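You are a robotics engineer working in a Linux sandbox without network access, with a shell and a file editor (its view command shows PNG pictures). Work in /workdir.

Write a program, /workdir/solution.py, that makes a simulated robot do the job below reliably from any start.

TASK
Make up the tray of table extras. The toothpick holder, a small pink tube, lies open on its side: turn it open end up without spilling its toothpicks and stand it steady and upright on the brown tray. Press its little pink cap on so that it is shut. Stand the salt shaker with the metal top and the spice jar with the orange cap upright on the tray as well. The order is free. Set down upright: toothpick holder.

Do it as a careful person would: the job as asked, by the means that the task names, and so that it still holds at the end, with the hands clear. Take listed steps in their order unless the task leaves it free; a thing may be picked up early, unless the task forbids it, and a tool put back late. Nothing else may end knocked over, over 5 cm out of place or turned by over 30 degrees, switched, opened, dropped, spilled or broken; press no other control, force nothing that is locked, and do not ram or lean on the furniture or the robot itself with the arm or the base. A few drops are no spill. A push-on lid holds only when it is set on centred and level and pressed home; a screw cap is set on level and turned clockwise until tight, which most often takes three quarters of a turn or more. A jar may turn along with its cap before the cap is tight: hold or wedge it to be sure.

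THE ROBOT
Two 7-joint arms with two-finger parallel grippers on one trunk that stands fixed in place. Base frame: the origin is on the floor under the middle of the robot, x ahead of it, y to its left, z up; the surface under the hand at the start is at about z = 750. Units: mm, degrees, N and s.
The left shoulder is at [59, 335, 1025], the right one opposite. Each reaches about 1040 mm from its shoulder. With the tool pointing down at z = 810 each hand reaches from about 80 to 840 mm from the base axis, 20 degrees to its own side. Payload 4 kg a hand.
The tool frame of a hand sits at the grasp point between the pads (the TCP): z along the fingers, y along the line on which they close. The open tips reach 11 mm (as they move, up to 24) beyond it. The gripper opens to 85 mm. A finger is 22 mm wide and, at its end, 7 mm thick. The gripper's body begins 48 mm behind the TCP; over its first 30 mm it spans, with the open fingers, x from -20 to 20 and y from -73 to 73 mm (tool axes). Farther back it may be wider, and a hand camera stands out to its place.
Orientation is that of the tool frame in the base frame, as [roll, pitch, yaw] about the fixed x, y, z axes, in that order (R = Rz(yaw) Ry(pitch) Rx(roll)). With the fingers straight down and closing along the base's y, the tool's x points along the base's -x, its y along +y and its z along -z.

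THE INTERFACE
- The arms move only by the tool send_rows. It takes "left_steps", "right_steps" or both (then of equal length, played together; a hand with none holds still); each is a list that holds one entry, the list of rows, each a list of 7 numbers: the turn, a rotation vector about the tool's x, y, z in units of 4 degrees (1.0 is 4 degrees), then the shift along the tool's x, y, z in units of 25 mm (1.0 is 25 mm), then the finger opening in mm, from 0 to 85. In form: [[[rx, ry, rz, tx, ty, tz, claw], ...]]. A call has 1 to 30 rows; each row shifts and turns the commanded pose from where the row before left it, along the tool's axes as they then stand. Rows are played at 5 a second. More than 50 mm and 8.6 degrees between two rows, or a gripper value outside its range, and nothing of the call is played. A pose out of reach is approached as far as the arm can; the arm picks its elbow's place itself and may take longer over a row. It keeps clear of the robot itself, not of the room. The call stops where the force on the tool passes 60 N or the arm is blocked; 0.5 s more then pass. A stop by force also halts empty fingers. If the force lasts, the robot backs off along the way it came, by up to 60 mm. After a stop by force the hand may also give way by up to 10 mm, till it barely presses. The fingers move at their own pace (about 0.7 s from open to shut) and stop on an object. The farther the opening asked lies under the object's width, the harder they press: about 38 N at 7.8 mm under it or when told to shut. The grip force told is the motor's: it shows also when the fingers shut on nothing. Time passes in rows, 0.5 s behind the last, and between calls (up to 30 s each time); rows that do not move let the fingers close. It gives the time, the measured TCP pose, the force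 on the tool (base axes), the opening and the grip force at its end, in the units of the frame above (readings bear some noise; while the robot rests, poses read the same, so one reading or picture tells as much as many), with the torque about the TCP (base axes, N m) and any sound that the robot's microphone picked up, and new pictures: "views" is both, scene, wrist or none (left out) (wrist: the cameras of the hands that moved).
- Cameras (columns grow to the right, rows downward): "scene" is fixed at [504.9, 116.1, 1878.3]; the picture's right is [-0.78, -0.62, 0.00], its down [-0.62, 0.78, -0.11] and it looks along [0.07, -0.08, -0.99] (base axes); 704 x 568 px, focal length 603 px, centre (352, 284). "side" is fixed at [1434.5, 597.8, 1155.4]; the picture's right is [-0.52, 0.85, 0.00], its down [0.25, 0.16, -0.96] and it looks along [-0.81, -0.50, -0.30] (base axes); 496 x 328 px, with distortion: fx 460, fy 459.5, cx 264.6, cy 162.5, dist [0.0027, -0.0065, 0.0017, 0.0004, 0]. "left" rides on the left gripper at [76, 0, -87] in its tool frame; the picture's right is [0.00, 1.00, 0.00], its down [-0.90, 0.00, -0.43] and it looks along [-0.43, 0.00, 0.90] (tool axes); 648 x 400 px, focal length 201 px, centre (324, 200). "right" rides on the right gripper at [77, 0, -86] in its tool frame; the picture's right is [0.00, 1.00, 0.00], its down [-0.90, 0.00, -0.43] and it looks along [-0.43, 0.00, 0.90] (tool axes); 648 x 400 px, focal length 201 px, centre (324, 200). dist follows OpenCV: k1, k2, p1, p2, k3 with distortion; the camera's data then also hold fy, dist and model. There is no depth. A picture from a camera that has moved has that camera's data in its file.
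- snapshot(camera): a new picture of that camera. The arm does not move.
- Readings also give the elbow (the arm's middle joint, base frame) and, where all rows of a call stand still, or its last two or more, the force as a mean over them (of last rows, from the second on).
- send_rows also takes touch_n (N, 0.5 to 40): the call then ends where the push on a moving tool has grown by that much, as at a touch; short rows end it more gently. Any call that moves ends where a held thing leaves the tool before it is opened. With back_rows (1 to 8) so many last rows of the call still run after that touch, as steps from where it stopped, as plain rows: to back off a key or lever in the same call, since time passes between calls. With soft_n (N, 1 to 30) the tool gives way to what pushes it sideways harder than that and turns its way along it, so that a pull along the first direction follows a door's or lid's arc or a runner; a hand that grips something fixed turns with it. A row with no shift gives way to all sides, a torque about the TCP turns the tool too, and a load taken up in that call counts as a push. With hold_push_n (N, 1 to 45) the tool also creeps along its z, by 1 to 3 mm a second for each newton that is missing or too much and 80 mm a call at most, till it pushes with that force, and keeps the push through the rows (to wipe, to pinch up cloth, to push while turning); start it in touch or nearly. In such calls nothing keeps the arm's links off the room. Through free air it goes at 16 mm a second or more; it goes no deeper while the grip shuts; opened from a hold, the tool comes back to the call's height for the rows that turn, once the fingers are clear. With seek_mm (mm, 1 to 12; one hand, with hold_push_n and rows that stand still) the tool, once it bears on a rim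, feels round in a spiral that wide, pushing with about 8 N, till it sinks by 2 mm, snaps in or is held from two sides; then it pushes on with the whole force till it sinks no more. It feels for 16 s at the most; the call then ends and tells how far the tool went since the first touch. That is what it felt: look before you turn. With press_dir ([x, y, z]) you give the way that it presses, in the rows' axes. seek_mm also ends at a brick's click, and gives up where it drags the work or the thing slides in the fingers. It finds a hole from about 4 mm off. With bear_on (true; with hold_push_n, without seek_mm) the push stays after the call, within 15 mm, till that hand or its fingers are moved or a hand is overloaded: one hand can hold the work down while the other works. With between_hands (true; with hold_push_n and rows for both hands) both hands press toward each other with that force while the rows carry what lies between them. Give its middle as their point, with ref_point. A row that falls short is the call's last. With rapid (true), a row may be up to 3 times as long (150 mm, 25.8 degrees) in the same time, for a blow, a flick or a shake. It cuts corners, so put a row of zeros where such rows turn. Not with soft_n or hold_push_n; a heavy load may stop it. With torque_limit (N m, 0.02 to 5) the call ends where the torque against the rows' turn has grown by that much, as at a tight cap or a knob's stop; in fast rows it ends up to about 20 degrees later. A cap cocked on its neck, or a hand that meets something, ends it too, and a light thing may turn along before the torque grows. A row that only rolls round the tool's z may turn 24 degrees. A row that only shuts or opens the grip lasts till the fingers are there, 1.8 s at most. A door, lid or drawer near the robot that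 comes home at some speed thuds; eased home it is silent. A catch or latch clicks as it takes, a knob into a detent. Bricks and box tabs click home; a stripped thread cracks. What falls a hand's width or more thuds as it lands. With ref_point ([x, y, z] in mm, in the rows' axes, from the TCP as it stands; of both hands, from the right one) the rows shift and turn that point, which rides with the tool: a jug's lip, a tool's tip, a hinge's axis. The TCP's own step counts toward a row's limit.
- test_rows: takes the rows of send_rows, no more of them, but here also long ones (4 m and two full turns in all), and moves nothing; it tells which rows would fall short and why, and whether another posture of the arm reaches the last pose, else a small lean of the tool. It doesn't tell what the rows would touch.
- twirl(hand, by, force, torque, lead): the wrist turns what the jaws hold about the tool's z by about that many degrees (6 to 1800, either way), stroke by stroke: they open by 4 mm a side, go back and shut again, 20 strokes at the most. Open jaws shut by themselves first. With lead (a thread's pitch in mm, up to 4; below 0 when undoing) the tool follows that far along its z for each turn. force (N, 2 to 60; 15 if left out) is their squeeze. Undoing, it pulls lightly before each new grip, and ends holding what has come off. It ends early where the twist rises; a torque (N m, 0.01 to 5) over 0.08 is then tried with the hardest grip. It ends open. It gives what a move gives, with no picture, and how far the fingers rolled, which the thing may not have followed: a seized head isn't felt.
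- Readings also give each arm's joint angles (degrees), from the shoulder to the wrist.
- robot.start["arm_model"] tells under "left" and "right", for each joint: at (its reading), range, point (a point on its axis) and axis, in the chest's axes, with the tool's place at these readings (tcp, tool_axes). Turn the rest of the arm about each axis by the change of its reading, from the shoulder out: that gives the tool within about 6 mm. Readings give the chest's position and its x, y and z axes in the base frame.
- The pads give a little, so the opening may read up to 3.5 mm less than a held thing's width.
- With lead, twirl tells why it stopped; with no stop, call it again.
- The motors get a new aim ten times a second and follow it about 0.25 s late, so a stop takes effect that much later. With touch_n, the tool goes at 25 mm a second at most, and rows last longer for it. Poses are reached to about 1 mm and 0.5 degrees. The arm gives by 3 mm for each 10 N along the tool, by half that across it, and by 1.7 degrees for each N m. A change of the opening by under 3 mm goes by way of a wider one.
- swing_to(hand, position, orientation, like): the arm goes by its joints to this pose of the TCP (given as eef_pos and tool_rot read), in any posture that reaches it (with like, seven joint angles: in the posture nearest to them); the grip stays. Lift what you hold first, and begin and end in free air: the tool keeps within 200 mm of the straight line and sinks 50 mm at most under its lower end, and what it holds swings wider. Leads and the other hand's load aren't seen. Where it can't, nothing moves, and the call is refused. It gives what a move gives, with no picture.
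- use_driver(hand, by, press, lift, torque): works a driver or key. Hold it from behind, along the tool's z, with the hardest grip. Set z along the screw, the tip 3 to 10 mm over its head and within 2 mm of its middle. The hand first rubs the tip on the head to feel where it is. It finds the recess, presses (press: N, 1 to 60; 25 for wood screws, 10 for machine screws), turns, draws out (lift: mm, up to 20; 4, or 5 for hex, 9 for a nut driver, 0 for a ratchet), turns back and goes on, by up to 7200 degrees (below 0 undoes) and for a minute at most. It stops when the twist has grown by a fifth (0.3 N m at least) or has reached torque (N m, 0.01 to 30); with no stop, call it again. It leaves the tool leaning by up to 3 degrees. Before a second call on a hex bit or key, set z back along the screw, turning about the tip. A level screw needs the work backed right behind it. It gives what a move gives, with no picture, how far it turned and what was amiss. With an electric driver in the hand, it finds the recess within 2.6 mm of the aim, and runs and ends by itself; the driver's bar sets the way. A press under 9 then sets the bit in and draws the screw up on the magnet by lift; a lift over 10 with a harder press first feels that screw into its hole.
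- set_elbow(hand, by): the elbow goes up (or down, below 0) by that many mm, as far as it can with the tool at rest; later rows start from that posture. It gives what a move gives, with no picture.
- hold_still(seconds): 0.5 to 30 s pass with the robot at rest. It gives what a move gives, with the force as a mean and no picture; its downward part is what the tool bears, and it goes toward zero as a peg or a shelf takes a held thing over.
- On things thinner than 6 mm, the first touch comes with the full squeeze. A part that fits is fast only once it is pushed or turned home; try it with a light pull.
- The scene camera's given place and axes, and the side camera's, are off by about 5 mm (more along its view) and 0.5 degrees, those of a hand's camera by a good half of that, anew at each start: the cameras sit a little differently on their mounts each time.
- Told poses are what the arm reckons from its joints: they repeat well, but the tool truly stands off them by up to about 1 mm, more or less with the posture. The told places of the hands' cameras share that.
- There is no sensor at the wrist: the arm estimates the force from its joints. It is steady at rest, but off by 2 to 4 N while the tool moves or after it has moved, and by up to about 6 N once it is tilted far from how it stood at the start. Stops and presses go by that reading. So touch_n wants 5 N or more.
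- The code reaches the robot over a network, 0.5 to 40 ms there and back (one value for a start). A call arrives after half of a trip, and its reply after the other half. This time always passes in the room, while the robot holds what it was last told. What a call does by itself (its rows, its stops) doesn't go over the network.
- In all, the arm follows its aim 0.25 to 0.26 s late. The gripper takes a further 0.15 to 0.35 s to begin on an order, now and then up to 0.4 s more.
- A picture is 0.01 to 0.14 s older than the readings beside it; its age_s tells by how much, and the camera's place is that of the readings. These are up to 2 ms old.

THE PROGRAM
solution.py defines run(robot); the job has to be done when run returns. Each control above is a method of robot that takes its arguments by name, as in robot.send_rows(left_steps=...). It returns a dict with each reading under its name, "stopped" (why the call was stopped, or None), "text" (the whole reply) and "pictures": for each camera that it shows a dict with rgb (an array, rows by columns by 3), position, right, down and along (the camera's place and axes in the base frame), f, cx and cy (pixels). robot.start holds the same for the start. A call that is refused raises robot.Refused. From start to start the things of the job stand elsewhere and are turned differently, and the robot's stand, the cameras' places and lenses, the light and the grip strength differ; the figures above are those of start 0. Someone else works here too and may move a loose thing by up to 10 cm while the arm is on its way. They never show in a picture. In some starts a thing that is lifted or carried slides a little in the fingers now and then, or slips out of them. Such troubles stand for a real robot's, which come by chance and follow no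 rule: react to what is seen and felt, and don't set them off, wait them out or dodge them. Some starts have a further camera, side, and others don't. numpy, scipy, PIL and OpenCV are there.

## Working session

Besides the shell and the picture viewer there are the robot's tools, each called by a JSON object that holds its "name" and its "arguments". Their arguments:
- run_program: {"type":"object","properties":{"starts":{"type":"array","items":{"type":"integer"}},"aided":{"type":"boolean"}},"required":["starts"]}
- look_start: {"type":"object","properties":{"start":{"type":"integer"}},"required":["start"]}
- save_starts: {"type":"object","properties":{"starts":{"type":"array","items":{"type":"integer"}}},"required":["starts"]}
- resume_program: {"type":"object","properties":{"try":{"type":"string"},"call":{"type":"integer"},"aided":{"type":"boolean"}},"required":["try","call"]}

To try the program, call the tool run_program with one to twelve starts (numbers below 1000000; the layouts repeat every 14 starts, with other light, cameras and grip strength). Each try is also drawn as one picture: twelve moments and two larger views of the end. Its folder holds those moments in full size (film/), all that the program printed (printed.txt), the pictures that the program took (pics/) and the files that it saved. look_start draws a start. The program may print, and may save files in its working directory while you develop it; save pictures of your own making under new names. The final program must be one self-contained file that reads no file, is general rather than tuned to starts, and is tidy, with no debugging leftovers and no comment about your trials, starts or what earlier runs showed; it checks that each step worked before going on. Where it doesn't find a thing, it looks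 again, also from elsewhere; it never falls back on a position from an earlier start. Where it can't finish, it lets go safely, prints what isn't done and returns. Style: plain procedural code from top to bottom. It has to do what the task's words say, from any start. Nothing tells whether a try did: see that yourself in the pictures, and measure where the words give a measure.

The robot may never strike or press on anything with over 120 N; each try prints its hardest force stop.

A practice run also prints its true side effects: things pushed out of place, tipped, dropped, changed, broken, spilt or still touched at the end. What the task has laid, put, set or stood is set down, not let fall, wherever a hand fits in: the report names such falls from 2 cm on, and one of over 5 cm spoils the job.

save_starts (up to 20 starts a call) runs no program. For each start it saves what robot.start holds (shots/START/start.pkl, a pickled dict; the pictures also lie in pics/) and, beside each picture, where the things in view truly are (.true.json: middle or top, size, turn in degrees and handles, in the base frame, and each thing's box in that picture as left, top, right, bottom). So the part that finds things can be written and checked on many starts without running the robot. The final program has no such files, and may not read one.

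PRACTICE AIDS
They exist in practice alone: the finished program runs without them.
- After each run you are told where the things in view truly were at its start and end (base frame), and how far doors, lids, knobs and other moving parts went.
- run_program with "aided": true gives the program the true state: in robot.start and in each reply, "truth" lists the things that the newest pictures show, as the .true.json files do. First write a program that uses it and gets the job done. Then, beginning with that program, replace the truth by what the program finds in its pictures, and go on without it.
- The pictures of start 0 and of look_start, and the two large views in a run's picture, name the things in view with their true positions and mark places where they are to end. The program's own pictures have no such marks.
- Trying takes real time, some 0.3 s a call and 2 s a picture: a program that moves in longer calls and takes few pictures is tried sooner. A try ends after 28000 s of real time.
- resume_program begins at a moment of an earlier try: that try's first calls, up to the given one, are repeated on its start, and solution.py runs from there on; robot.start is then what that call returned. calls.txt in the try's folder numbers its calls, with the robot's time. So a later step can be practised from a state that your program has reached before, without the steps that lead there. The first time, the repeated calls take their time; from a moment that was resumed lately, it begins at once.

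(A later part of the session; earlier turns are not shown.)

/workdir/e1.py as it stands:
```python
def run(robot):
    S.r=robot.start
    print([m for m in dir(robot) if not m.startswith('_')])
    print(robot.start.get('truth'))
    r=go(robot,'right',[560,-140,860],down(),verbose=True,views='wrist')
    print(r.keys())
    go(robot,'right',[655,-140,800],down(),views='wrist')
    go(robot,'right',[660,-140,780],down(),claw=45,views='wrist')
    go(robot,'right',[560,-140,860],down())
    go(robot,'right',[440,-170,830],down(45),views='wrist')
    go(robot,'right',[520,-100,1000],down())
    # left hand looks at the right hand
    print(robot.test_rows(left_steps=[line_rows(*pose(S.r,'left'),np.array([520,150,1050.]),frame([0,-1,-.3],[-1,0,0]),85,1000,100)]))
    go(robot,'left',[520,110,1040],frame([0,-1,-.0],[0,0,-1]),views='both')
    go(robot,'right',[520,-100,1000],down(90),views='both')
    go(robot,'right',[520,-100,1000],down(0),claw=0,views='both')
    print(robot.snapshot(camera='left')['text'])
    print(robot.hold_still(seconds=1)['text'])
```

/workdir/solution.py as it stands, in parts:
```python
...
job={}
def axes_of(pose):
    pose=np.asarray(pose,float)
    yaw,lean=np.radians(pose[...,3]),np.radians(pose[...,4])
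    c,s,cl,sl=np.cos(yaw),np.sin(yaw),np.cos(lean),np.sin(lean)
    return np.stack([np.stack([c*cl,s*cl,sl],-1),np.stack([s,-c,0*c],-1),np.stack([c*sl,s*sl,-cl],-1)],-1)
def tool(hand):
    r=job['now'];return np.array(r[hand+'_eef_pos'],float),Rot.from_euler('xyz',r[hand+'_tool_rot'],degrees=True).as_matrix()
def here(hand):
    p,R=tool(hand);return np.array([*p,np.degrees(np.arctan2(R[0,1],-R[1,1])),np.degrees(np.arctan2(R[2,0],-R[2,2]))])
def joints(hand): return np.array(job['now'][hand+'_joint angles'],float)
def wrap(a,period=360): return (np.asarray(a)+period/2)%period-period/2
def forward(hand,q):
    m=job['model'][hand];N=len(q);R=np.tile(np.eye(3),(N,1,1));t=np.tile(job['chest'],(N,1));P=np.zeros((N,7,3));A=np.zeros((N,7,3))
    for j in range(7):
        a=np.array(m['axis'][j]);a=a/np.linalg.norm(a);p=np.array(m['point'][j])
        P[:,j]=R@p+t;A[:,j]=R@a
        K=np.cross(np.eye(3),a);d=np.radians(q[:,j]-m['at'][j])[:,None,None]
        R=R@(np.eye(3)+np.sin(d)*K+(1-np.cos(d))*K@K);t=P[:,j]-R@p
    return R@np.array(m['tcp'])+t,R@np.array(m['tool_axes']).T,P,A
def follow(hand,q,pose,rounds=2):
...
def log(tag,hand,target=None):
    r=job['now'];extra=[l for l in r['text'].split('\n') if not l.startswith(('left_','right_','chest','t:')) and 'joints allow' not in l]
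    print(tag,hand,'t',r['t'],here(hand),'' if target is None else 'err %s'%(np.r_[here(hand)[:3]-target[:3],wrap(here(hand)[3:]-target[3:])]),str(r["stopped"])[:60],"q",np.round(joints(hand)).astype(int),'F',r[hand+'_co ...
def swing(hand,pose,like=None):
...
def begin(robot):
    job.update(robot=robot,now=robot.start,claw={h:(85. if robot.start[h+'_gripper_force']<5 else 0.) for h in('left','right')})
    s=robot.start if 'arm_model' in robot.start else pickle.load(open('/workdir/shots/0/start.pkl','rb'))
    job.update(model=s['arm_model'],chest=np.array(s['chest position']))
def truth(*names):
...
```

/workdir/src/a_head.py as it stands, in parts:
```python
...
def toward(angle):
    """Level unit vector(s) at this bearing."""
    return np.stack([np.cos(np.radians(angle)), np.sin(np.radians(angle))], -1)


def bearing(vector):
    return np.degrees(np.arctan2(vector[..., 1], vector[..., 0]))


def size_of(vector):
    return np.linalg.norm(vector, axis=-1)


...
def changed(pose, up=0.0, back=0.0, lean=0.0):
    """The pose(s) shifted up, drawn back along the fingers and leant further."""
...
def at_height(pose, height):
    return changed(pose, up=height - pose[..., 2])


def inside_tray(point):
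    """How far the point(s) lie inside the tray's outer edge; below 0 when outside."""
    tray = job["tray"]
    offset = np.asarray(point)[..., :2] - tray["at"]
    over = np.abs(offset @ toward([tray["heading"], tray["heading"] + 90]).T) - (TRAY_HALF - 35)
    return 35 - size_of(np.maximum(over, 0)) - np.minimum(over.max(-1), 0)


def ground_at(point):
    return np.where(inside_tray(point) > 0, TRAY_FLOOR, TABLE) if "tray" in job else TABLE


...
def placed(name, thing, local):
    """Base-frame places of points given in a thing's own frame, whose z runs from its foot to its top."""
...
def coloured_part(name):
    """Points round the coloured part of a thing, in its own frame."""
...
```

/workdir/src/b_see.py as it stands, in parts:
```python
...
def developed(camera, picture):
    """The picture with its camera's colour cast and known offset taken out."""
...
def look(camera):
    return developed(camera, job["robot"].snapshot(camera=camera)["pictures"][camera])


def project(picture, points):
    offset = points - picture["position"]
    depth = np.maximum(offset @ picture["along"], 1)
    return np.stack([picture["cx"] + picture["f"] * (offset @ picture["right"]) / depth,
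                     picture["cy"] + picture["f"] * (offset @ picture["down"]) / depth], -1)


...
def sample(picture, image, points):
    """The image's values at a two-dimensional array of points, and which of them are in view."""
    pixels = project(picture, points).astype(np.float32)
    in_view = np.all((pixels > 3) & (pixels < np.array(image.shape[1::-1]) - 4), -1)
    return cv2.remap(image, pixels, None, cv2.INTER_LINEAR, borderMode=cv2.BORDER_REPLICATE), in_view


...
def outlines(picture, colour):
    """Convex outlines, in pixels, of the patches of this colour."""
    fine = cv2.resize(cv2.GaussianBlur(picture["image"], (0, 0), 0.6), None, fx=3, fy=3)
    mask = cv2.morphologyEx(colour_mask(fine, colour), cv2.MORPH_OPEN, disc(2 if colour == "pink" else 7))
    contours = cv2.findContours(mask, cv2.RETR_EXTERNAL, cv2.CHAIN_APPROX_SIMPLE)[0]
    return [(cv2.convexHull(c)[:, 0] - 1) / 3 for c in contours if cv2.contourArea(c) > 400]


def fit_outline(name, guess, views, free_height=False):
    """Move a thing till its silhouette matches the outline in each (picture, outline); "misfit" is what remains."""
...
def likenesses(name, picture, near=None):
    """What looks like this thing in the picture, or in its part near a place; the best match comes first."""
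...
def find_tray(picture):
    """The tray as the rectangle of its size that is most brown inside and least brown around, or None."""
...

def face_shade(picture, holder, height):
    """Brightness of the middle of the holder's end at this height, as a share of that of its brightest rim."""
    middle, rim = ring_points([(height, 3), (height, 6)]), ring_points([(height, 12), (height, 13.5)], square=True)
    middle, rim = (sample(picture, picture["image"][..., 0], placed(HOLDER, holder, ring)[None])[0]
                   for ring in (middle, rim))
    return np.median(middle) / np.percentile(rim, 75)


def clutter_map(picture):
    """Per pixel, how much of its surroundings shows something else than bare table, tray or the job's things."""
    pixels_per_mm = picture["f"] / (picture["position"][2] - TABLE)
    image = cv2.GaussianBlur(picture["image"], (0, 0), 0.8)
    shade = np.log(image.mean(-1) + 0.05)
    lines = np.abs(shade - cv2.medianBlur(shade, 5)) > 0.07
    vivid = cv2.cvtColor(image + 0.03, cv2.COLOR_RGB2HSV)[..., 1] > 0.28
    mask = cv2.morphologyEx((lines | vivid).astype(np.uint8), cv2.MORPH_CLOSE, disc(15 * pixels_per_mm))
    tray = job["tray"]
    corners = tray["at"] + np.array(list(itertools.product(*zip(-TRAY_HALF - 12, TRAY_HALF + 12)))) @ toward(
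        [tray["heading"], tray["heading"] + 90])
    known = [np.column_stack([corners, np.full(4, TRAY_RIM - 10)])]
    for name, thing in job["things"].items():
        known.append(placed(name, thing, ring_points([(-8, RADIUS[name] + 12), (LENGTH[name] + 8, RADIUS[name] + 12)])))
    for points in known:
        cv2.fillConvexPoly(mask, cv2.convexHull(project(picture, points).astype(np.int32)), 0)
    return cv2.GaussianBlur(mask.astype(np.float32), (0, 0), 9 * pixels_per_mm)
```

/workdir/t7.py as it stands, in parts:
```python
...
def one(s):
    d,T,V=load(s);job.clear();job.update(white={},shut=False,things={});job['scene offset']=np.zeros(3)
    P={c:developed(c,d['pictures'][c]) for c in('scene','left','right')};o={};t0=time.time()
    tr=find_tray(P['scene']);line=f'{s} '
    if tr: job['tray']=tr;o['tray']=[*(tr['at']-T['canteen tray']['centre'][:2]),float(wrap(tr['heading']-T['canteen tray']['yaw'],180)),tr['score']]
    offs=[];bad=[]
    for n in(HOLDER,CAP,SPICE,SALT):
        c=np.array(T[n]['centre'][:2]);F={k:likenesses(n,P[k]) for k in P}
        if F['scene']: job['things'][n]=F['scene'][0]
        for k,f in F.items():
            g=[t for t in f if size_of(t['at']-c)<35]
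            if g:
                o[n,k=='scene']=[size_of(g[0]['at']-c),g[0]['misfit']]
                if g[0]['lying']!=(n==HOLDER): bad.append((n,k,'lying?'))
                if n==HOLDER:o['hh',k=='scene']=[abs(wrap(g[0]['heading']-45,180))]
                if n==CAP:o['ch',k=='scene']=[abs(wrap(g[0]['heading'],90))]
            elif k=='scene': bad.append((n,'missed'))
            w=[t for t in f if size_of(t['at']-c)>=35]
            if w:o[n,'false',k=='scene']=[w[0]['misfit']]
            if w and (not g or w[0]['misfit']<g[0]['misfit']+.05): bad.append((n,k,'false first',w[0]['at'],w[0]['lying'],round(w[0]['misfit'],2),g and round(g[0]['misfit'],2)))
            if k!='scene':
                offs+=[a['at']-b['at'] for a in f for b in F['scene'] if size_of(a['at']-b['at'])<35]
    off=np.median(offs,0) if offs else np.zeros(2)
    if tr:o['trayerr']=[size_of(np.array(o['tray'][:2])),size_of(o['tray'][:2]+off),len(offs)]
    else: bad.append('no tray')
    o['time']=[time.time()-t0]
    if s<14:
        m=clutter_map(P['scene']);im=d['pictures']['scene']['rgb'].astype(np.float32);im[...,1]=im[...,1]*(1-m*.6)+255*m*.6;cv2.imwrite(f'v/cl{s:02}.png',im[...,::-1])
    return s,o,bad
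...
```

View /workdir/v/m.png

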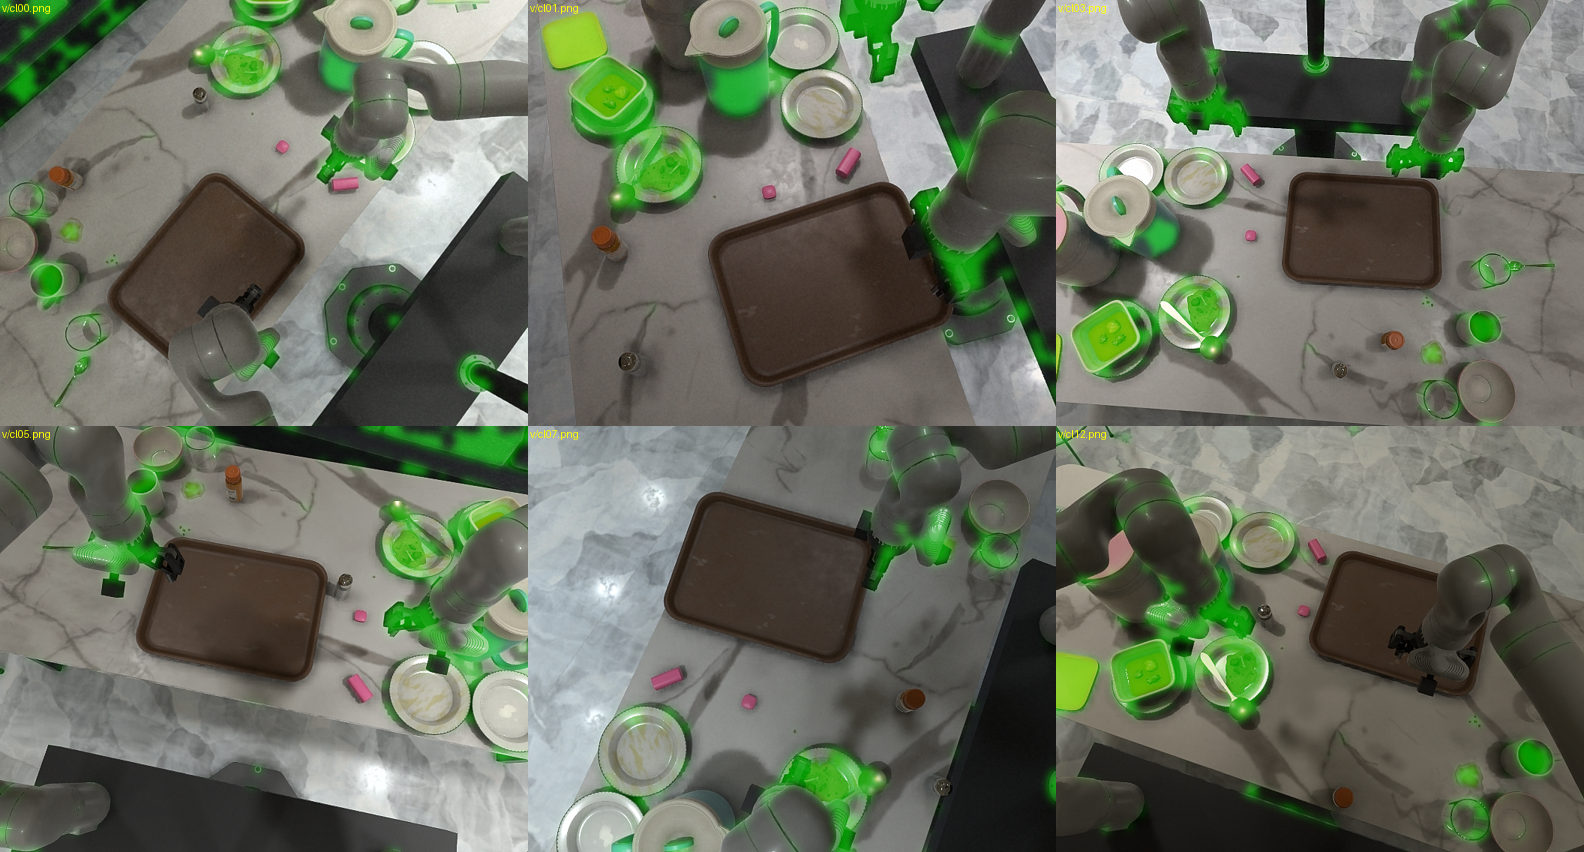

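```bash
cd /workdir; python - <<'E'
s=open('/workdir/src/b_see.py').read()
s=s.replace("    lines = np.abs(shade - cv2.medianBlur(shade, 5)) > 0.07\n","    lines = (np.abs(shade - cv2.medianBlur(shade, 5)) > 0.06) | (np.hypot(*np.gradient(shade)) > 0.09)\n")
open('/workdir/src/b_see.py','w').write(s)
E
cat > src/c_arm.py <<'E'
# ---------------------------------------------------------------- moving the arms

def reading(hand, name):
    return np.array(job["now"][f"{hand}_{name}"], float)


def tool_axes(hand):
    return Rotation.from_euler("xyz", reading(hand, "tool_rot"), degrees=True).as_matrix()


def pose_of(hand):
    axes = tool_axes(hand)
    angles = np.arctan2([axes[0, 1], axes[2, 0]], [-axes[1, 1], -axes[2, 2]])
    return np.concatenate([reading(hand, "eef_pos"), np.degrees(angles)])


def forward(hand, postures):
    """For each row of joint angles: the TCP, the tool's axes, and a point on and the axis of each joint."""
    start = job["robot"].start
    model = start["arm_model"][hand]
    turn = np.tile(np.transpose(start["chest axes"]), (len(postures), 1, 1))
    shift = np.array(start["chest position"])
    points, axes = [], []
    for point, axis, change in zip(model["point"], model["axis"], np.radians(postures - model["at"]).T):
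        points.append(turn @ point + shift)
        axes.append(turn @ axis)
        turn = turn @ Rotation.from_rotvec(np.outer(change, axis)).as_matrix()
        shift = points[-1] - turn @ point
    return turn @ model["tcp"] + shift, turn @ np.transpose(model["tool_axes"]), np.stack(points, 1), np.stack(axes, 1)


def follow(hand, postures, poses, rounds):
    """The postures that reach the poses with the least joint motion, what they miss by, and the elbow's height."""
    for _ in range(rounds):
        tcp, turn, points, axes = forward(hand, postures)
        jacobian = np.concatenate([np.cross(axes, tcp[:, None] - points) / WRIST_LENGTH, axes], 2)
        error = np.hstack([(poses[:, :3] - tcp) / WRIST_LENGTH,
                           Rotation.from_matrix(axes_of(poses) @ turn.transpose(0, 2, 1)).as_rotvec()])
        damped = jacobian.transpose(0, 2, 1) @ jacobian + 1e-3 * np.eye(6)
        step = (jacobian @ np.linalg.solve(damped, error[..., None]))[..., 0]
        postures = postures + np.degrees(step / np.maximum(1, 2 * np.abs(step).max(1, keepdims=True)))
    return postures, size_of(error) * WRIST_LENGTH, points[:, 3, 2]


def wrist_span(hand, pose):
    return changed(pose, back=WRIST_LENGTH)[..., :3] - SHOULDER[hand]


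def raised(hand, pose):
    """The pose(s) at cruising height, drawn toward the shoulder as far as the arm's reach asks."""
    high = at_height(pose, CRUISE)
    span = wrist_span(hand, high)
    share = np.sqrt(680 ** 2 - span[..., 2] ** 2) / size_of(span[..., :2])
    high[..., :2] -= span[..., :2] * np.maximum(1 - share, 0)[..., None]
    return high


def send(hand, rows, **options):
    job["now"] = job["robot"].send_rows(**{f"{hand}_steps": [rows]}, **options)
    return not job["now"]["stopped"]


def set_fingers(hand, opening):
    job["opening"][hand] = opening
    send(hand, [[0.0] * 6 + [opening]])


def move(hand, *poses, step=25.0, **options):
    """Go through the poses along straight lines; true if the hand arrives."""
    last, axes, rows = pose_of(hand), tool_axes(hand), []
    for pose in poses:
        way = pose - last
        way[3] = wrap(way[3])
        count = int(max(size_of(way[:3]) / step, size_of(way[3:]) / 6)) + 1
        for share in np.arange(1, count + 1) / count:
            next_axes = axes_of(last + share * way)
            turn = Rotation.from_matrix(axes.T @ next_axes).as_rotvec(degrees=True)
            rows.append([*(turn / 4).tolist(), *(way[:3] @ axes / count / 25).tolist(), job["opening"][hand]])
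            axes = next_axes
        last = pose
    if not all(send(hand, rows[first:first + 30], **options) for first in range(0, len(rows), 30)):
        return False
    if size_of(pose_of(hand)[:3] - last[:3]) > 2.5:
        job["now"] = job["robot"].hold_still(seconds=1.0)
    return size_of(pose_of(hand)[:3] - last[:3]) < 6


def rise(hand):
    """Go straight up out of the things, and on to cruising height."""
    pose = pose_of(hand)
    if pose[2] < CRUISE - 10:
        clear = at_height(pose, max(pose[2], HOVER))
        move(hand, clear, raised(hand, clear))


def swing(hand, goal):
    """Take the arm to a posture by its joints, with the hand high over the table."""
    rise(hand)
    start = reading(hand, "joint angles")
    for posture in np.linspace(start, goal, int(np.abs(goal - start).max() / 60) + 2)[1:]:
        while forward(hand, posture[None])[0][0, 2] < CRUISE - 10 and posture[1] > -60:
            posture[1] -= 3
        tcp, axes = forward(hand, posture[None])[:2]
        orientation = Rotation.from_matrix(axes[0]).as_euler("xyz", degrees=True)
        try:
            job["now"] = job["robot"].swing_to(hand=hand, position=tcp[0].tolist(), orientation=orientation.tolist(),
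                                               like=posture.tolist())
        except job["robot"].Refused:
            continue
    return size_of(reading(hand, "eef_pos") - tcp[0]) < 15


def park(hand):
    if np.abs(reading(hand, "joint angles") - PARKED[hand]).max() > 20:
        swing(hand, PARKED[hand])


def enter(hand, posture, pose):
    """Bring this hand in from above to the first pose of a path, with the other one out of the way."""
    park(HANDS[hand == "left"])
    return swing(hand, posture) and move(hand, pose)


# ---------------------------------------------------------------- choosing a path

def hand_balls(opening):
    """Balls (x, y, z, radius in the tool frame) that together cover the hand and the wrist."""
    half = opening / 2
    paired = np.array([[0, half + 5, 13, 11], [0, half + 7, -6, 12], [0, half + 18, -30, 16], [0, 52, -65, 18],
                       [0, 18, -70, 22], [55, 22, -151, 30]])
    single = [[0, 0, -110, 40], [-45, 0, -100, 22], [81, 0, -100, 22], [0, 0, -160, 47], [0, 0, -230, 47],
              [0, 0, -WRIST_LENGTH, 55]]
    return np.vstack([paired, paired * [1, -1, 1, 1], single])


def stretches(paths):
    """For each stretch of the paths, poses close together along it."""
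    for start, end in zip(paths.swapaxes(0, 1), paths.swapaxes(0, 1)[1:]):
        way = end - start
        count = int(max(size_of(way[:, :3]).max() / 35, size_of(way[:, 3:]).max() / 12)) + 1
        yield start[:, None] + way[:, None] * (np.arange(1, count + 1) / count)[:, None]


def crowding(paths, name, ignored):
    """A cost for each path from how near the hand, and the thing that it carries, pass to anything else."""
    balls = hand_balls(OPENING.get(name, 85))
    fingertips = balls[:, 2] > -10
    balls = np.tile(balls, (len(paths), 1, 1))
    if name:
        heights = np.linspace(RADIUS[name], max(LENGTH[name] - RADIUS[name], RADIUS[name]), 3)
        grips = paths[:, 2]
        body = placed(name, job["things"][name], np.outer(heights, UP)) - job["things"][name]["at"] @ np.eye(2, 3)
        body = (body - UP * grips[:, None, 2:3]) @ axes_of(grips)
        load = np.concatenate([body, np.full((len(paths), 3, 1), RADIUS[name])], 2)
    posts = [((0, 0), 45, 2000)] + [(SHOULDER[hand][:2], 60, 1080) for hand in HANDS]
    for other, thing in job["things"].items():
        if other != name and other not in ignored:
            sizes = (LENGTH[other] / 2 + 3, 2 * RADIUS[other]) if thing["lying"] else (RADIUS[other], LENGTH[other])
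            posts.append((thing["at"], sizes[0], TRAY_FLOOR + sizes[1]))
    gap, risk = np.full(len(paths), np.inf), np.zeros((len(paths), balls.shape[1] + 3))
    for index, poses in enumerate(stretches(paths)):
        parts = np.concatenate([balls, load], 1) if name and index in (2, 3, 4) else balls
        centres = poses[:, :, None, :3] + parts[:, None, :, :3] @ axes_of(poses).swapaxes(-1, -2)
        radii, heights = parts[0, :, 3], centres[..., 2]
        gaps = [np.hypot(np.maximum(size_of(centres[..., :2] - at) - radius, 0), np.maximum(heights - top, 0)) - radii
                for at, radius, top in posts]
        gaps.append(2.5 * (heights - radii - TRAY_FLOOR)[..., np.flatnonzero(~fingertips)])
        if "tray" in job:
            beside_rim = np.maximum(np.abs(inside_tray(centres) - 11) - 11, 0)
            gaps.append(2.5 * (np.hypot(beside_rim, np.maximum(heights - TRAY_RIM, 0)) - radii))
            clutter, in_view = sample(job["scene"], job["clutter"], centres.reshape(len(paths), -1, 3))
            clutter = np.where(in_view, clutter, 0.2).reshape(heights.shape)
            odds = np.interp(heights - radii - TABLE, [30, 50, 100, 130, 260, 290], [1, 0.5, 0.4, 0.15, 0.1, 0])
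            risk[:, :len(radii)] = np.maximum(risk[:, :len(radii)], (clutter * odds).max(1))
        gap = np.min([gap] + [values.min((1, 2)) for values in gaps], 0)
    return np.where(gap > 4, (np.maximum(45 - gap, 0) / 10) ** 2 + 8 * risk.sum(1), np.inf)


def strain(hand, paths):
    """A cost for each path from how near the arm comes to its limits on it, and the best posture to begin it in."""
    wrists = ((0, 60), (0, -60), (90, 60), (-90, 60))
    seeds = np.array([[0, 30, swivel, 80, roll, bend, 0] for swivel in (-35, 0, 35) for roll, bend in wrists], float)
    count, paths = len(paths), np.repeat(paths, len(seeds), 0)
    seeds = np.tile(seeds, (count, 1))
    seeds[:, 0] = -bearing(wrist_span(hand, paths[:, 0]))
    seeds[:, 6] = wrap(-seeds[:, 0] - paths[:, 0, 3])
    first = postures = wrap(follow(hand, seeds, paths[:, 0], 15)[0])
    low, high = np.transpose(job["robot"].start["arm_model"][hand]["range"])
    cost = np.zeros(len(paths))
    for poses in np.concatenate(list(stretches(paths)), 1).swapaxes(0, 1):
        live = np.flatnonzero(np.isfinite(cost))
        if len(live) == 0:
            break
        postures = postures.copy()
        postures[live], miss, elbow = follow(hand, postures[live], poses[live], 2)
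        margin = np.minimum(postures[live] - low, high - postures[live]).min(1)
        here = ((np.maximum(35 - margin, 0) / 10) ** 2 + np.maximum(1200 - elbow, 0) / 60
                + np.maximum(20 - np.abs(postures[live, 5]), 0) / 10)
        cost[live] = np.where((margin > 8) & (miss < 15) & (elbow > 1010), np.maximum(cost[live], here), np.inf)
    cost = (cost + np.abs(first[:, [2, 4]]).sum(1) / 150).reshape(count, -1)
    return cost.min(1), first.reshape(count, -1, 7)[np.arange(count), cost.argmin(1)]


def rated(paths, costs, name=None, ignored=()):
    """The paths that a hand can follow, best first, as (cost, index, hand, posture to begin in)."""
    ratings = []
    for hand in HANDS:
        reach = size_of(wrist_span(hand, paths))
        chosen = np.flatnonzero((reach.min(1) > 290) & (reach.max(1) < 724) & np.isfinite(costs))[:2000]
        if len(chosen) == 0:
            continue
        whole = paths[chosen]
        whole = np.concatenate([raised(hand, whole[:, :1]), whole, raised(hand, whole[:, -1:])], 1)
        cost = costs[chosen] + crowding(whole, name, ignored)
        best = np.argsort(cost + np.maximum(reach[chosen].max(1) - 690, 0) / 10)[:200]
        best = best[np.isfinite(cost[best])]
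        if len(best):
            more, postures = strain(hand, whole[best])
            ratings += zip(cost[best] + more, chosen[best], itertools.repeat(hand), postures)
    return sorted((rating for rating in ratings if np.isfinite(rating[0])), key=lambda rating: rating[0])


def begin_best(paths, costs, name=None, ignored=()):
    """Bring a hand to the first pose of the best of these paths; the hand and the path, or None."""
    for _, index, hand, posture in rated(paths, costs, name, ignored)[:3]:
        set_fingers(hand, OPENING.get(name, 85.0))
        if enter(hand, posture, paths[index, 0]):
            return hand, paths[index]
    return None


E
cat > src/d_steps.py <<'E'
# ---------------------------------------------------------------- finding the things

def look_from(point, direction, distance):
    """A picture of a point by a hand camera from about this direction and distance, or None."""
    count = 8000
    cameras = point + distance * (direction + random.uniform(-0.25, 0.25, (count, 3)))
    poses = np.column_stack([cameras, random.uniform(-180, 180, count), random.uniform(-10, 70, count)])
    poses[:, :3] -= axes_of(poses) @ CAMERA_PLACE
    rays = ((point - cameras)[:, None] @ axes_of(poses))[:, 0]
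    usable = (rays @ [-0.17, 0, 0.985] > 0.93 * size_of(rays)) & (poses[:, 2] > HOVER - 10)
    begun = begin_best(poses[:, None], np.where(usable, 8 * size_of((cameras - point) / distance - direction), np.inf))
    return look(begun[0]) if begun else None


def pictures_from_above():
    """Hand-camera pictures that together cover the table."""
    for x, y in ((550, 0), (800, 250), (800, -250), (350, -300), (350, 300)):
        picture = look_from(np.array([x, y, TABLE]), UP, 420)
        if picture:
            yield picture


def is_same(thing, other, within):
    turned = thing["lying"] and abs(wrap(thing["heading"] - other["heading"], 180)) > 20
    return thing["lying"] == other["lying"] and size_of(thing["at"] - other["at"]) < within and not turned


def likeliest(name, found):
    """The best match, with those held back that lie where a close look has shown no such thing."""
    def doubt(thing):
        return thing["misfit"] + 0.3 * sum(size_of(thing["at"] - at) < 40 for at in job["not at"][name])
    return min(found, key=doubt, default=None)


def is_done(name):
    if name == CAP:
        return job["shut"]
    thing = job["things"].get(name)
    return thing is not None and not thing["lying"] and inside_tray(thing["at"]) > 40


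def note_tray(picture):
    """Find the tray in the picture; true if it is not where it was known to be."""
    tray, known = find_tray(picture), job.get("tray")
    if tray and not (known and size_of(tray["at"] - known["at"]) < 20
                     and abs(wrap(tray["heading"] - known["heading"], 180)) < 6):
        job["tray"] = tray
        return True
    return False


def calibrate_scene_camera():
    """Find how far the scene camera sits off its told place, from things that a hand camera sees as well."""
    scene, *close = (developed(camera, job["robot"].start["pictures"][camera]) for camera in ("scene", *HANDS))
    offsets = []
    for name in (HOLDER, CAP, SPICE):
        found = [thing for picture in close for thing in likenesses(name, picture)[:1]]
        offsets += [a["at"] - b["at"] for b in likenesses(name, scene)[:1] for a in found if is_same(a, b, 35)]
    if offsets:
        job["scene offset"][:2] = np.median(offsets, 0)


def survey():
    """With the arms out of the way, bring what is known of the tray, the things and the clutter up to date."""
    for hand in HANDS:
        park(hand)
    picture = job["scene"] = look("scene")
    note_tray(picture)
    if "tray" not in job and not any(note_tray(view) for view in pictures_from_above()):
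        return False
    for name in NAMES[:3] if job["shut"] else NAMES:
        known = job["things"].get(name)
        found = likenesses(name, picture, known["at"] if is_done(name) else None)
        if found and not (known and any(is_same(known, thing, 25) for thing in found)):
            job["things"][name] = likeliest(name, found)
    job["clutter"] = clutter_map(picture)
    return True


def search(name):
    """Look for a thing with the hand cameras."""
    found = []
    for picture in pictures_from_above():
        found += likenesses(name, picture)
        if found and name != SALT:
            break
    if found:
        job["things"][name] = likeliest(name, found)
    return bool(found)


def sight(name, picture):
    """Find a thing again in a close picture and note where it is; if it is not there, forget it and give None."""
    known = job["things"].pop(name)
    found = likenesses(name, picture, known["at"])
    if not found:
        job["not at"][name].append(known["at"])
        return None
    seen = job["things"][name] = found[0]
    if known.get("ends known") and is_same(seen, known, 25):
        seen["heading"] = known["heading"] + wrap(seen["heading"] - known["heading"], 180)
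        seen["ends known"] = True
    return seen


def find_open_end():
    """Look into the lying holder's ends, and head it from the open end to the closed one."""
    holder = job["things"][HOLDER]
    shades = {}
    for heading in holder["heading"] + np.array([0, 180]):
        end = placed(HOLDER, dict(holder, heading=heading), UP * LENGTH[HOLDER])
        picture = look_from(end, np.array([*(-0.65 * toward(heading)), 0.76]), 240)
        if picture:
            seen = sight(HOLDER, picture)
            if not (seen and is_same(seen, holder, 25)):
                return False
            heading += wrap(seen["heading"] - heading, 180)
            shades[heading] = face_shade(picture, dict(seen, heading=heading), LENGTH[HOLDER])
    if not shades:
        return False
    darkest = min(shades, key=shades.get)
    job["things"][HOLDER].update({"heading": darkest + 180 * (len(shades) == 1 and shades[darkest] > 0.7),
                                  "ends known": True})
    return True


# ---------------------------------------------------------------- picking up and setting down

def tray_spots(count, margin):
    tray = job["tray"]
    local = random.uniform(margin - TRAY_HALF, TRAY_HALF - margin, (count, 2))
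    return tray["at"] + local @ toward([tray["heading"], tray["heading"] + 90])


def holder_spot():
    """The place on the tray that is kept for the holder: near its cap, and in reach of the hand next to that."""
    cap = job["things"].get(CAP, job["tray"])["at"]
    shoulder = min((SHOULDER[hand][:2] for hand in HANDS), key=lambda at: size_of(at - cap))
    spots = tray_spots(2000, 95)
    return spots[np.argmin(size_of(spots - cap) + 5 * np.maximum(size_of(spots - shoulder) - 600, 0))]


def grip_poses(name, lying, at, yaw, lean):
    """Poses in which the pads hold a thing that rests at these places."""
    height = LYING_GRIP_HEIGHT if lying else GRIP_HEIGHT[name]
    behind = lying * (height - RADIUS[name]) * np.tan(np.radians(lean))
    at = at - behind[:, None] * toward(yaw)
    return np.column_stack([at, ground_at(at) + height, yaw, lean])


def paths_between(pick, lifted, over, put):
    """Paths of seven poses: over the thing, at it, lifted, over its place, at that, drawn back, and over it again."""
    back = changed(put, back=50)
    return np.stack([at_height(pick, HOVER), pick, lifted, over, put, back, at_height(back, HOVER)], 1)


def carrying_paths(name, spots, turns):
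    """Paths with grips and heights drawn at random that take a thing to these spots, turned so; and their costs."""
    thing, count = job["things"][name], len(spots)
    if thing["lying"]:
        yaw = thing["heading"] + random.choice([0, 180], count)
        lean = random.uniform(-20, 50, count)
    elif name == CAP:
        yaw = thing["heading"] + random.choice([0, 90, 180, 270], count)
        lean = np.zeros(count)
    else:
        yaw = random.uniform(-180, 180, count)
        lean = random.uniform(0, 68, count)
    pick = grip_poses(name, thing["lying"], thing["at"], yaw, lean)
    put = grip_poses(name, thing["lying"], spots, yaw + turns, lean)
    tilt = -8 * np.cos(np.radians(yaw - thing["heading"])) * thing["lying"]
    lift = random.choice([36, 36, 70, 130], count)
    paths = paths_between(pick, changed(pick, up=lift, lean=tilt), changed(put, up=lift - 4, lean=tilt), put)
    return paths, np.abs(lean - 25) / 25 + np.abs(turns) / 90 + size_of(spots - thing["at"]) / 200 + lift / 30


def raising_paths(name, spots, headings):
    """Paths that grip a thing lying at these spots at a slant and turn it top up."""
    pick = grip_poses(name, True, spots, headings, np.full(len(spots), 45.0))
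    offset = LYING_GRIP_HEIGHT - RADIUS[name]
    put = changed(pick, up=LENGTH[name] / 2 + offset - LYING_GRIP_HEIGHT, lean=-90)
    put[:, :2] = spots + offset * toward(headings)
    return paths_between(pick, changed(pick, up=20), changed(put, up=14), put)


def holds(hand, name):
    return job["opening"][hand] == 0 and abs(reading(hand, "width") + 1.5 - 2 * RADIUS[name]) < 6


def pick_up(name, hand, path):
    """Come down on the thing from the path's first pose, correcting by sight, and grip it; true if it is held."""
    planned = job["things"][name]
    for pose in (path[0], (path[0] + path[1]) / 2):
        if pose[2] < HOVER and not move(hand, at_height(pick, pose[2]), touch_n=12):
            return False
        seen = sight(name, look(hand))
        if not (seen and is_same(seen, planned, 25)):
            return False
        period = 180 if planned["lying"] else 90 if name == CAP else 1
        shift = np.array([*(seen["at"] - planned["at"]), 0, wrap(seen["heading"] - planned["heading"], period), 0])
        pick = path[1] + shift
    if not move(hand, pick, step=5, touch_n=12):
        return False
    set_fingers(hand, 0.0)
    if not holds(hand, name):
        set_fingers(hand, OPENING[name])
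        return False
    path[:3] += shift
    return True


def lower(hand, pose):
    """Let the held thing down till it rests, which it should at this pose; true if it does."""
    if pose_of(hand)[2] > pose[2] + 40:
        move(hand, changed(pose, up=30), touch_n=8)
    for _ in range(4):
        height = pose_of(hand)[2]
        if move(hand, changed(pose, up=-8), step=1.5, touch_n=6):
            return False
        if pose_of(hand)[2] < pose[2] + 3 or pose_of(hand)[2] > height - 2:
            break
    return True


def let_go(name, hand):
    set_fingers(hand, OPENING[name])
    back = changed(pose_of(hand), back=50)
    move(hand, back, at_height(back, max(HOVER, back[2])))


def relocate(name, paths, costs, outcome):
    """Take a thing along the best of these paths; outcome gives how it should then rest.  False if none can be begun."""
    begun = begin_best(paths, costs, name)
    if begun is None:
        return False
    hand, path = begun
    expected = outcome(path)
    if pick_up(name, hand, path):
        if move(hand, path[2], path[3], step=20) and move(hand, changed(path[4], up=path[3, 2] - path[4, 2])):
            lower(hand, path[4])
        elif holds(hand, name):
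            lower(hand, at_height(pose_of(hand), path[4, 2]))
        let_go(name, hand)
        job["things"][name] = expected
        sight(name, look(hand))
    return True


# ---------------------------------------------------------------- the steps of the job

def carry(name, spots, turns, costs):
    """Carry a thing, as it stands or lies, to one of these spots."""
    thing = job["things"][name]
    paths, more = carrying_paths(name, spots, turns)

    def outcome(path):
        index = np.argmin(size_of(paths[:, 4] - path[4]))
        return dict(thing, at=spots[index], heading=thing["heading"] + turns[index])

    return relocate(name, paths, costs + more, outcome)


def carry_to_tray(name):
    """Set a standing thing on the tray: the holder at the spot kept for it, anything else well clear of that."""
    spots, turns = tray_spots(30000, 72), random.uniform(-90, 90, 30000)
    holder = job["things"][HOLDER]["at"] if is_done(HOLDER) else holder_spot()
    away = size_of(spots - holder)
    costs = away / 20 if name == HOLDER else np.maximum(240 - away, 0) / 15
    if name == CAP:
        costs = np.abs(away - 110) / 30 + np.min([size_of(spots - SHOULDER[hand][:2]) for hand in HANDS], 0) / 50
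    return carry(name, spots, turns, costs)


def lay_on_tray(name):
    """Lay a lying thing on the tray where and how a hand can then stand it up."""
    spots, headings = tray_spots(3000, 85), random.uniform(-180, 180, 3000)
    away = size_of(spots - holder_spot())
    costs = away / 20 if name == HOLDER else np.maximum(240 - away, 0) / 15
    ratings = rated(raising_paths(name, spots, headings), costs, name)
    if not ratings:
        return False
    draws = random.integers(len(ratings), size=10000)
    costs, chosen = (np.array([rating[part] for rating in ratings])[draws] for part in (0, 1))
    return carry(name, spots[chosen], wrap(headings[chosen] - job["things"][name]["heading"]), costs)


def stand_up(name):
    """Turn a thing that lies on the tray top up."""
    thing = job["things"][name]
    paths = raising_paths(name, thing["at"][None], np.array([thing["heading"]]))
    return inside_tray(thing["at"]) > 60 and relocate(name, paths, np.zeros(1), lambda path: dict(thing, lying=False))


def outline_of(name, thing, picture):
    """The pink outline in the picture that lies nearest to where the thing should show."""
    expected = project(picture, placed(name, thing, coloured_part(name))).mean(0)
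    return min(outlines(picture, "pink"), key=lambda outline: size_of(outline.mean(0) - expected), default=None)


def aim_cap(hand, over, grip_height):
    """Look at the holder from both sides, and at the held cap; the pose that centres one over the other, or None."""
    holder_views, cap_views = [], []
    for side in (-1, 1):
        pose = over.copy()
        pose[:2] = job["things"][HOLDER]["at"] + np.array([-30, 55 * side]) @ toward([over[3], over[3] + 90])
        if not (move(hand, pose) and holds(hand, CAP)):
            return None
        picture, pose = look(hand), pose_of(hand)
        cap = dict(at=pose[:2], heading=pose[3], lying=False, rise=pose[2] - grip_height - ground_at(pose))
        holder_views.append((picture, outline_of(HOLDER, job["things"][HOLDER], picture)))
        cap_views.append((cap, pose, picture, outline_of(CAP, cap, picture)))
    if any(view[-1] is None for view in holder_views + cap_views):
        return None
    holder = fit_outline(HOLDER, job["things"][HOLDER], holder_views, free_height=True)
    if holder["misfit"] > 1.5 or size_of(holder["at"] - job["things"][HOLDER]["at"]) > 25:
        return None
    job["things"][HOLDER] = dict(holder, rise=0.0)
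    offsets = [fit_outline(CAP, dict(cap, rise=cap["rise"] + holder["rise"]), [(picture, outline)])["at"] - pose[:2]
               for cap, pose, picture, outline in cap_views]
    aim = over.copy()
    aim[:2] = holder["at"] - np.mean(offsets, 0)
    return aim


def press_cap(hand, path):
    """Set the held cap on the holder and press it till it snaps home; true if it did."""
    grip_height = pose_of(hand)[2] - ground_at(job["things"][CAP]["at"])
    home = TRAY_FLOOR + CAP_SEAT + grip_height
    if not move(hand, path[2], path[3], step=20):
        return False
    for nudge in ((0, 0), (0, 0), (2, 0), (-2, 0), (0, 2), (0, -2)):
        aim = aim_cap(hand, path[3], grip_height)
        if aim is None:
            return False
        aim[:2] += nudge @ toward([aim[3], aim[3] + 90])
        move(hand, aim, at_height(aim, home + 14), step=12)
        move(hand, at_height(aim, home + 10))
        move(hand, at_height(aim, home - 12), step=1.0, touch_n=16)
        if "snap" in job["now"]["text"]:
            return True
        move(hand, at_height(pose_of(hand), aim[2]))
    return False


def put_cap_on():
    """Fetch the cap and press it on; a cap that no hand can bring over at once goes onto the tray first."""
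    cap, holder = job["things"][CAP], job["things"][HOLDER]
    quarters = np.array(list(itertools.product((0, 90, 180, 270), (-180, -90, 0, 90, 180))))
    turns = wrap(holder["heading"] - cap["heading"], 90) + quarters[:, 1]
    level = np.zeros(len(turns))
    pick = grip_poses(CAP, False, cap["at"], cap["heading"] + quarters[:, 0], level)
    put = changed(grip_poses(CAP, False, holder["at"], pick[:, 3] + turns, level), up=CAP_SEAT)
    over = changed(put, up=28)
    begun = begin_best(paths_between(pick, at_height(pick, over[:, 2]), over, put), np.abs(turns) / 90, CAP, [HOLDER])
    if begun is None:
        return carry_to_tray(CAP)
    hand, path = begun
    if pick_up(CAP, hand, path):
        job["shut"] = press_cap(hand, path)
        if not job["shut"] and holds(hand, CAP) and move(hand, path[3], path[2]):
            lower(hand, path[1])
        let_go(CAP, hand)
        del job["things"][CAP]
    return True


def advance(name):
    """Take a thing one step nearer to how it has to end; false if no way to do so is found."""
    if name not in job["things"] and not search(name):
        return False
    if name == CAP:
        return put_cap_on()
    if not job["things"][name]["lying"]:
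        return is_done(name) or carry_to_tray(name)
    if name == HOLDER and not job["things"][name].get("ends known") and not find_open_end():
        return False
    return stand_up(name) or lay_on_tray(name)


def inspect():
    """Look closely at each thing on the tray, and note what is not as it should be."""
    for name in filter(is_done, NAMES[:3]):
        picture = look_from(np.array([*job["things"][name]["at"], TRAY_FLOOR + LENGTH[name]]), UP, 220)
        seen = picture and sight(name, picture)
        if seen and name == HOLDER and not seen["lying"]:
            job["shut"] = face_shade(picture, seen, LENGTH[HOLDER] + 4) > 0.7


def run(robot):
    job.update({"robot": robot, "now": robot.start, "white": {}, "scene offset": np.zeros(3), "things": {},
                "not at": {name: [] for name in NAMES}, "opening": dict.fromkeys(HANDS, 85.0), "shut": False})
    calibrate_scene_camera()
    for hand in HANDS:
        rise(hand)
    goes = dict.fromkeys(NAMES, 0)
    inspected = False
    while survey():
        things = job["things"]
        order = sorted((SALT, SPICE), key=lambda name: things[name]["at"][0] if name in things else np.inf)
        order += [HOLDER, CAP] if is_done(HOLDER) else [HOLDER]
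        waiting = [name for name in order if not is_done(name) and goes[name] < 8]
        if waiting:
            goes[waiting[0]] += 1 if advance(waiting[0]) else 2
        elif inspected:
            break
        else:
            inspect()
        inspected = not waiting
    for name in NAMES:
        if "tray" not in job or not is_done(name):
            print(f"Not done: the {name} is not {'pressed on' if name == CAP else 'upright on the tray'}.")
E
cat > dev.py <<'E'


# ======== dev logging (not part of the final program)
import time as _time
np.set_printoptions(precision=1, suppress=True, linewidth=200)
_SH={SALT:'salt',SPICE:'spice',HOLDER:'holder',CAP:'cap','canteen tray':'tray'}
def _f(t):
    return None if t is None else '%s%s h%.0f m%.2f r%.1f'%(np.round(t['at'],1),' LYING' if t.get('lying') else '',t['heading'],t.get('misfit',t.get('score',0)),t.get('rise',0))
class _Robot:
    def __init__(s,r):
        s.r=r;s.start=r.start;s.Refused=r.Refused;s.n=0;s.T={}
        if 'arm_model' not in s.start:
            import pickle;s.start=dict(s.start,arm_model=pickle.load(open('/workdir/shots/0/start.pkl','rb'))['arm_model'])
        s.truth(r.start)
    def truth(s,r):
        for t in r.get('truth') or []:
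            if t['name'] in _SH and 'centre' in t:
                v=(*t['centre'],t.get('tilt'));o=s.T.get(t['name']);s.T[t['name']]=v
                if o is None or max(abs(a-b) for a,b in zip(o[:3],v[:3]))>1.5: print('      TRUE',_SH[t['name']],v,t.get('yaw'))
    def __getattr__(s,name):
        def call(**k):
            s.n+=1
            try: r=getattr(s.r,name)(**k)
            except s.Refused as e: print('   #%d %s REFUSED %s'%(s.n,name,str(e)[:200]));raise
            extra=[l[:140] for l in r['text'].split('\n') if not l.startswith(('left_','right_','chest','t:')) and 'joints allow' not in l and l!=r.get('stopped') and l.strip()] if name!='snapshot' else []
            h=k.get('hand') or ('left' if 'left_steps' in k else 'right')
            if r.get('stopped') or extra: print('   #%d t%.0f %s %s'%(s.n,r['t'],name,h[0]),np.round(r[h+'_eef_pos'],1),'F',r[h+'_contact_force'],'w',r[h+'_width'],str(r.get('stopped'))[:150].replace('the force on the tool changed','dF'),extra or '')
            s.truth(r);return r
        return call
def _wrap(name,before=None,after=None):
    fn=globals()[name]
    def w(*a,**k):
        t0=_time.process_time()
        if before:print(before(*a,**k))
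        r=fn(*a,**k)
        if after:
            m=after(r,_time.process_time()-t0,*a,**k)
            if m:print(m)
        return r
    globals()[name]=w
_n=lambda:'#%d t%.0f'%(job['robot'].n,job['now']['t'])
_wrap('advance',lambda n:'%s ADVANCE %s %s'%(_n(),_SH[n],_f(job['things'].get(n))),lambda r,dt,n:None if r else '  advance FAILED')
_wrap('inspect',lambda:_n()+' INSPECT')
_wrap('search',lambda n:_n()+' SEARCH '+n)
_wrap('note_tray',None,lambda r,dt,p:r and '  tray '+_f(job['tray']))
_wrap('rated',None,lambda r,dt,p,*a:'  rated %d ok %.1fs '%(len(r),dt)+('cost %.1f %s q%s pick %s put %s lift %.0f'%(r[0][0],r[0][2][0],np.round(r[0][3]).astype(int).tolist(),np.round(p[r[0][1],min(1,p.shape[1]-1)]).astype(int).tolist(),np.round(p[r[0][1],min(4,p.shape[1]-1)]).astype(int).tolist(),p[r[0][1],min(2,p.shape[1]-1),2]-p[r[0][1],min(1,p.shape[1]-1),2]) if r else ''))
_wrap('sight',None,lambda r,dt,n,p:'  %s sight %s %s'%(_n(),_SH[n],_f(r)))
_wrap('face_shade',None,lambda r,dt,p,h,z:'  face_shade h%.0f %.2f'%(h['heading'],r))
_wrap('pick_up',None,lambda r,dt,n,h,p:'  %s pick_up %s %s w %.1f'%(_n(),r,pose_of(h),reading(h,'width')))
_wrap('move',None,lambda r,dt,h,*p,**k:None if r or job['now']['stopped'] else '  %s MOVE SHORT %s want %s q %s'%(_n(),pose_of(h),p[-1],reading(h,'joint angles')))
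_wrap('swing',None,lambda r,dt,h,g:None if r else '  %s SWING FAILED'%_n())
_wrap('aim_cap',None,lambda r,dt,h,*a:'  %s aim %s holder %s'%(_n(),r,_f(job['things'].get(HOLDER))))
_run=run
def run(robot):
    _run(_Robot(robot));print('END',_n(),'cpu %.0f'%_time.process_time(),{_SH[n]:_f(t) for n,t in job['things'].items()},job['shut'])
E
cat > mk.sh <<'E'
#!/bin/bash
# mk.sh [final]
cat src/*.py > solution.py; [ "$1" = final ] || cat dev.py >> solution.py; python -m pyflakes solution.py 2>/dev/null; python -c "import ast;ast.parse(open('solution.py').read())"; wc -l solution.py
E
chmod +x mk.sh; ./mk.sh
```

```text
1028 solution.py
```

{"name": "run_program", "arguments": {"starts": [2], "aided": true}}

```text
start 2: the program ran to its end; ended at 301 s after 145 calls; force stops 0; side effects: none; picture: runs/010_start2/film.png
truly, at the start (base frame, mm): toothpick holder middle [429.0, -161.0, 764.0], turned -45.0 degrees; canteen tray middle [505.0, 202.0, 761.0], turned 82.0 degrees; salt shaker middle [781.0, 38.0, 794.0], turned 65.0 degrees; spice jar middle [940.0, 239.0, 800.0], turned -173.0 degrees; jug lid middle [632.0, -402.0, 970.0], turned 28.0 degrees; holder cap middle [610.0, -140.0, 755.0], turned -90.0 degrees; curry plate middle [446.0, -317.0, 764.0], turned -50.0 degrees; water jug middle [610.0, -414.0, 859.0], turned 28.0 degrees; chicken scrap middle [780.0, -232.0, 765.0], turned -117.0 degrees; chicken bone middle [795.0, -239.0, 766.0], turned -142.0 degrees; chicken scrap middle [801.0, -259.0, 767.0], turned -70.0 degrees; flatbread piece middle [815.0, -242.0, 758.0]; chicken scrap middle [822.0, -245.0, 765.0], turned -105.0 degrees; bread plate middle [825.0, -255.0, 764.0], turned -80.0 degrees; yoghurt plate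 middle [446.0, -505.0, 764.0], turned -15.0 degrees; jug lid middle [701.0, -570.0, 997.0], turned 2.0 degrees
truly, at the end (base frame, mm): toothpick holder middle [503.0, 78.0, 785.0], turned -47.0 degrees; canteen tray middle [505.0, 202.0, 761.0], turned 82.0 degrees; salt shaker middle [582.0, 314.0, 798.0], turned 111.0 degrees; spice jar middle [580.0, 205.0, 804.0], turned -142.0 degrees
4, 100, 101] pick [512, 68, 782, 491, 45] put [494, 88, 798, 491, -45] lift 20
  #86 t187 sight holder [501.4  72.1] LYING h490 m0.38 r0.0
  #88 t190 sight holder [500.7  72.9] LYING h490 m0.34 r0.0
      TRUE holder (499.0, 76.0, 768.0, 90) 41.0
  #90 t195 pick_up True [509.8  62.3 782.  130.3  45. ] w 28.8
      TRUE holder (503.0, 79.0, 797.0, 0) -47.0
   #93 t203 send_rows r [493.9  87.9 801.2] F [1.4, -2.1, 0.1] w 28.8 stopped in row 12 (right hand): dF by as much as was asked; the commanded pose now lies on the row's line, as far along as  
      TRUE holder (503.0, 78.0, 785.0, 0) -47.0
  #96 t205 sight holder [503.8  70. ] h405 m0.38 r0.0
#101 t216 ADVANCE cap [ 612.2 -145. ] h0 m0.27 r-0.0
  rated 18 ok 0.1s cost 4.9 r q[22, 36, 10, 46, -6, 98, -15] pick [612, -145, 778, 0, 0] put [504, 70, 841, 45, 0] lift 91
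  #106 t226 sight cap [ 605.4 -136. ] h2 m0.22 r0.0
  #108 t229 sight cap [ 605.3 -136.5] h1 m0.16 r0.0
      TRUE cap (610.0, -136.0, 755.0, 0) -90.0
  #110 t233 pick_up True [ 605.2 -137.2  777.9    0.6   -0.2] w 28.8
   #111 t237 send_rows r [518.6  39.9 867.5] F [0.5, 0.2, 0.6] w 0.0 stopped in row 17 (right hand): the held thing left the tool; the commanded pose is now the measured one 
      TRUE cap (596.0, 28.0, 759.0, 179) 29.0
#117 t247 ADVANCE cap [599.8  22.6] h30 m0.34 r0.0
  rated 0 ok 0.0s 
  rated 0 ok 1.2s 
  advance FAILED
#119 t251 ADVANCE cap [599.8  22.6] h30 m0.34 r0.0
  rated 0 ok 0.0s 
  rated 0 ok 1.1s 
  advance FAILED
#121 t255 ADVANCE cap [599.8  22.6] h30 m0.34 r0.0
  rated 0 ok 0.0s 
  rated 0 ok 1.2s 
  advance FAILED
#123 t259 ADVANCE cap [599.8  22.6] h30 m0.34 r0.0
  rated 0 ok 0.0s 
  rated 0 ok 1.2s 
  advance FAILED
#125 t264 INSPECT
  rated 392 ok 1.1s cost 0.4 l q[12, 21, 2, 71, 4, 85, -61] pick [534, 263, 970, 50, 6] put [534, 263, 970, 50, 6] lift 0
  #130 t274 sight salt [581.8 314. ] h0 m0.46 r0.0
  rated 399 ok 1.2s cost 0.3 r q[39, 39, -8, 46, -2, 71, 17] pick [568, 182, 964, 60, 25] put [568, 182, 964, 60, 25] lift 0
  #137 t289 sight spice [574.8 204.2] h-4 m0.32 r-0.0
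  rated 374 ok 1.2s cost 0.3 r q[38, 24, -4, 68, 1, 78, 6] pick [463, 30, 942, 48, 11] put [463, 30, 942, 48, 11] lift 0
  #142 t296 sight holder [497.3  78.6] h403 m0.28 r0.0
  face_shade h403 0.20
Not done: the holder cap is not pressed on.
END #145 t301 cpu 37 {'cap': '[599.8  22.6] h30 m0.34 r0.0', 'salt': '[581.8 314. ] h0 m0.46 r0.0', 'spice': '[574.8 204.2] h-4 m0.32 r-0.0', 'holder': '[497.3  78.6] h403 m0.28 r0.0'} False
```

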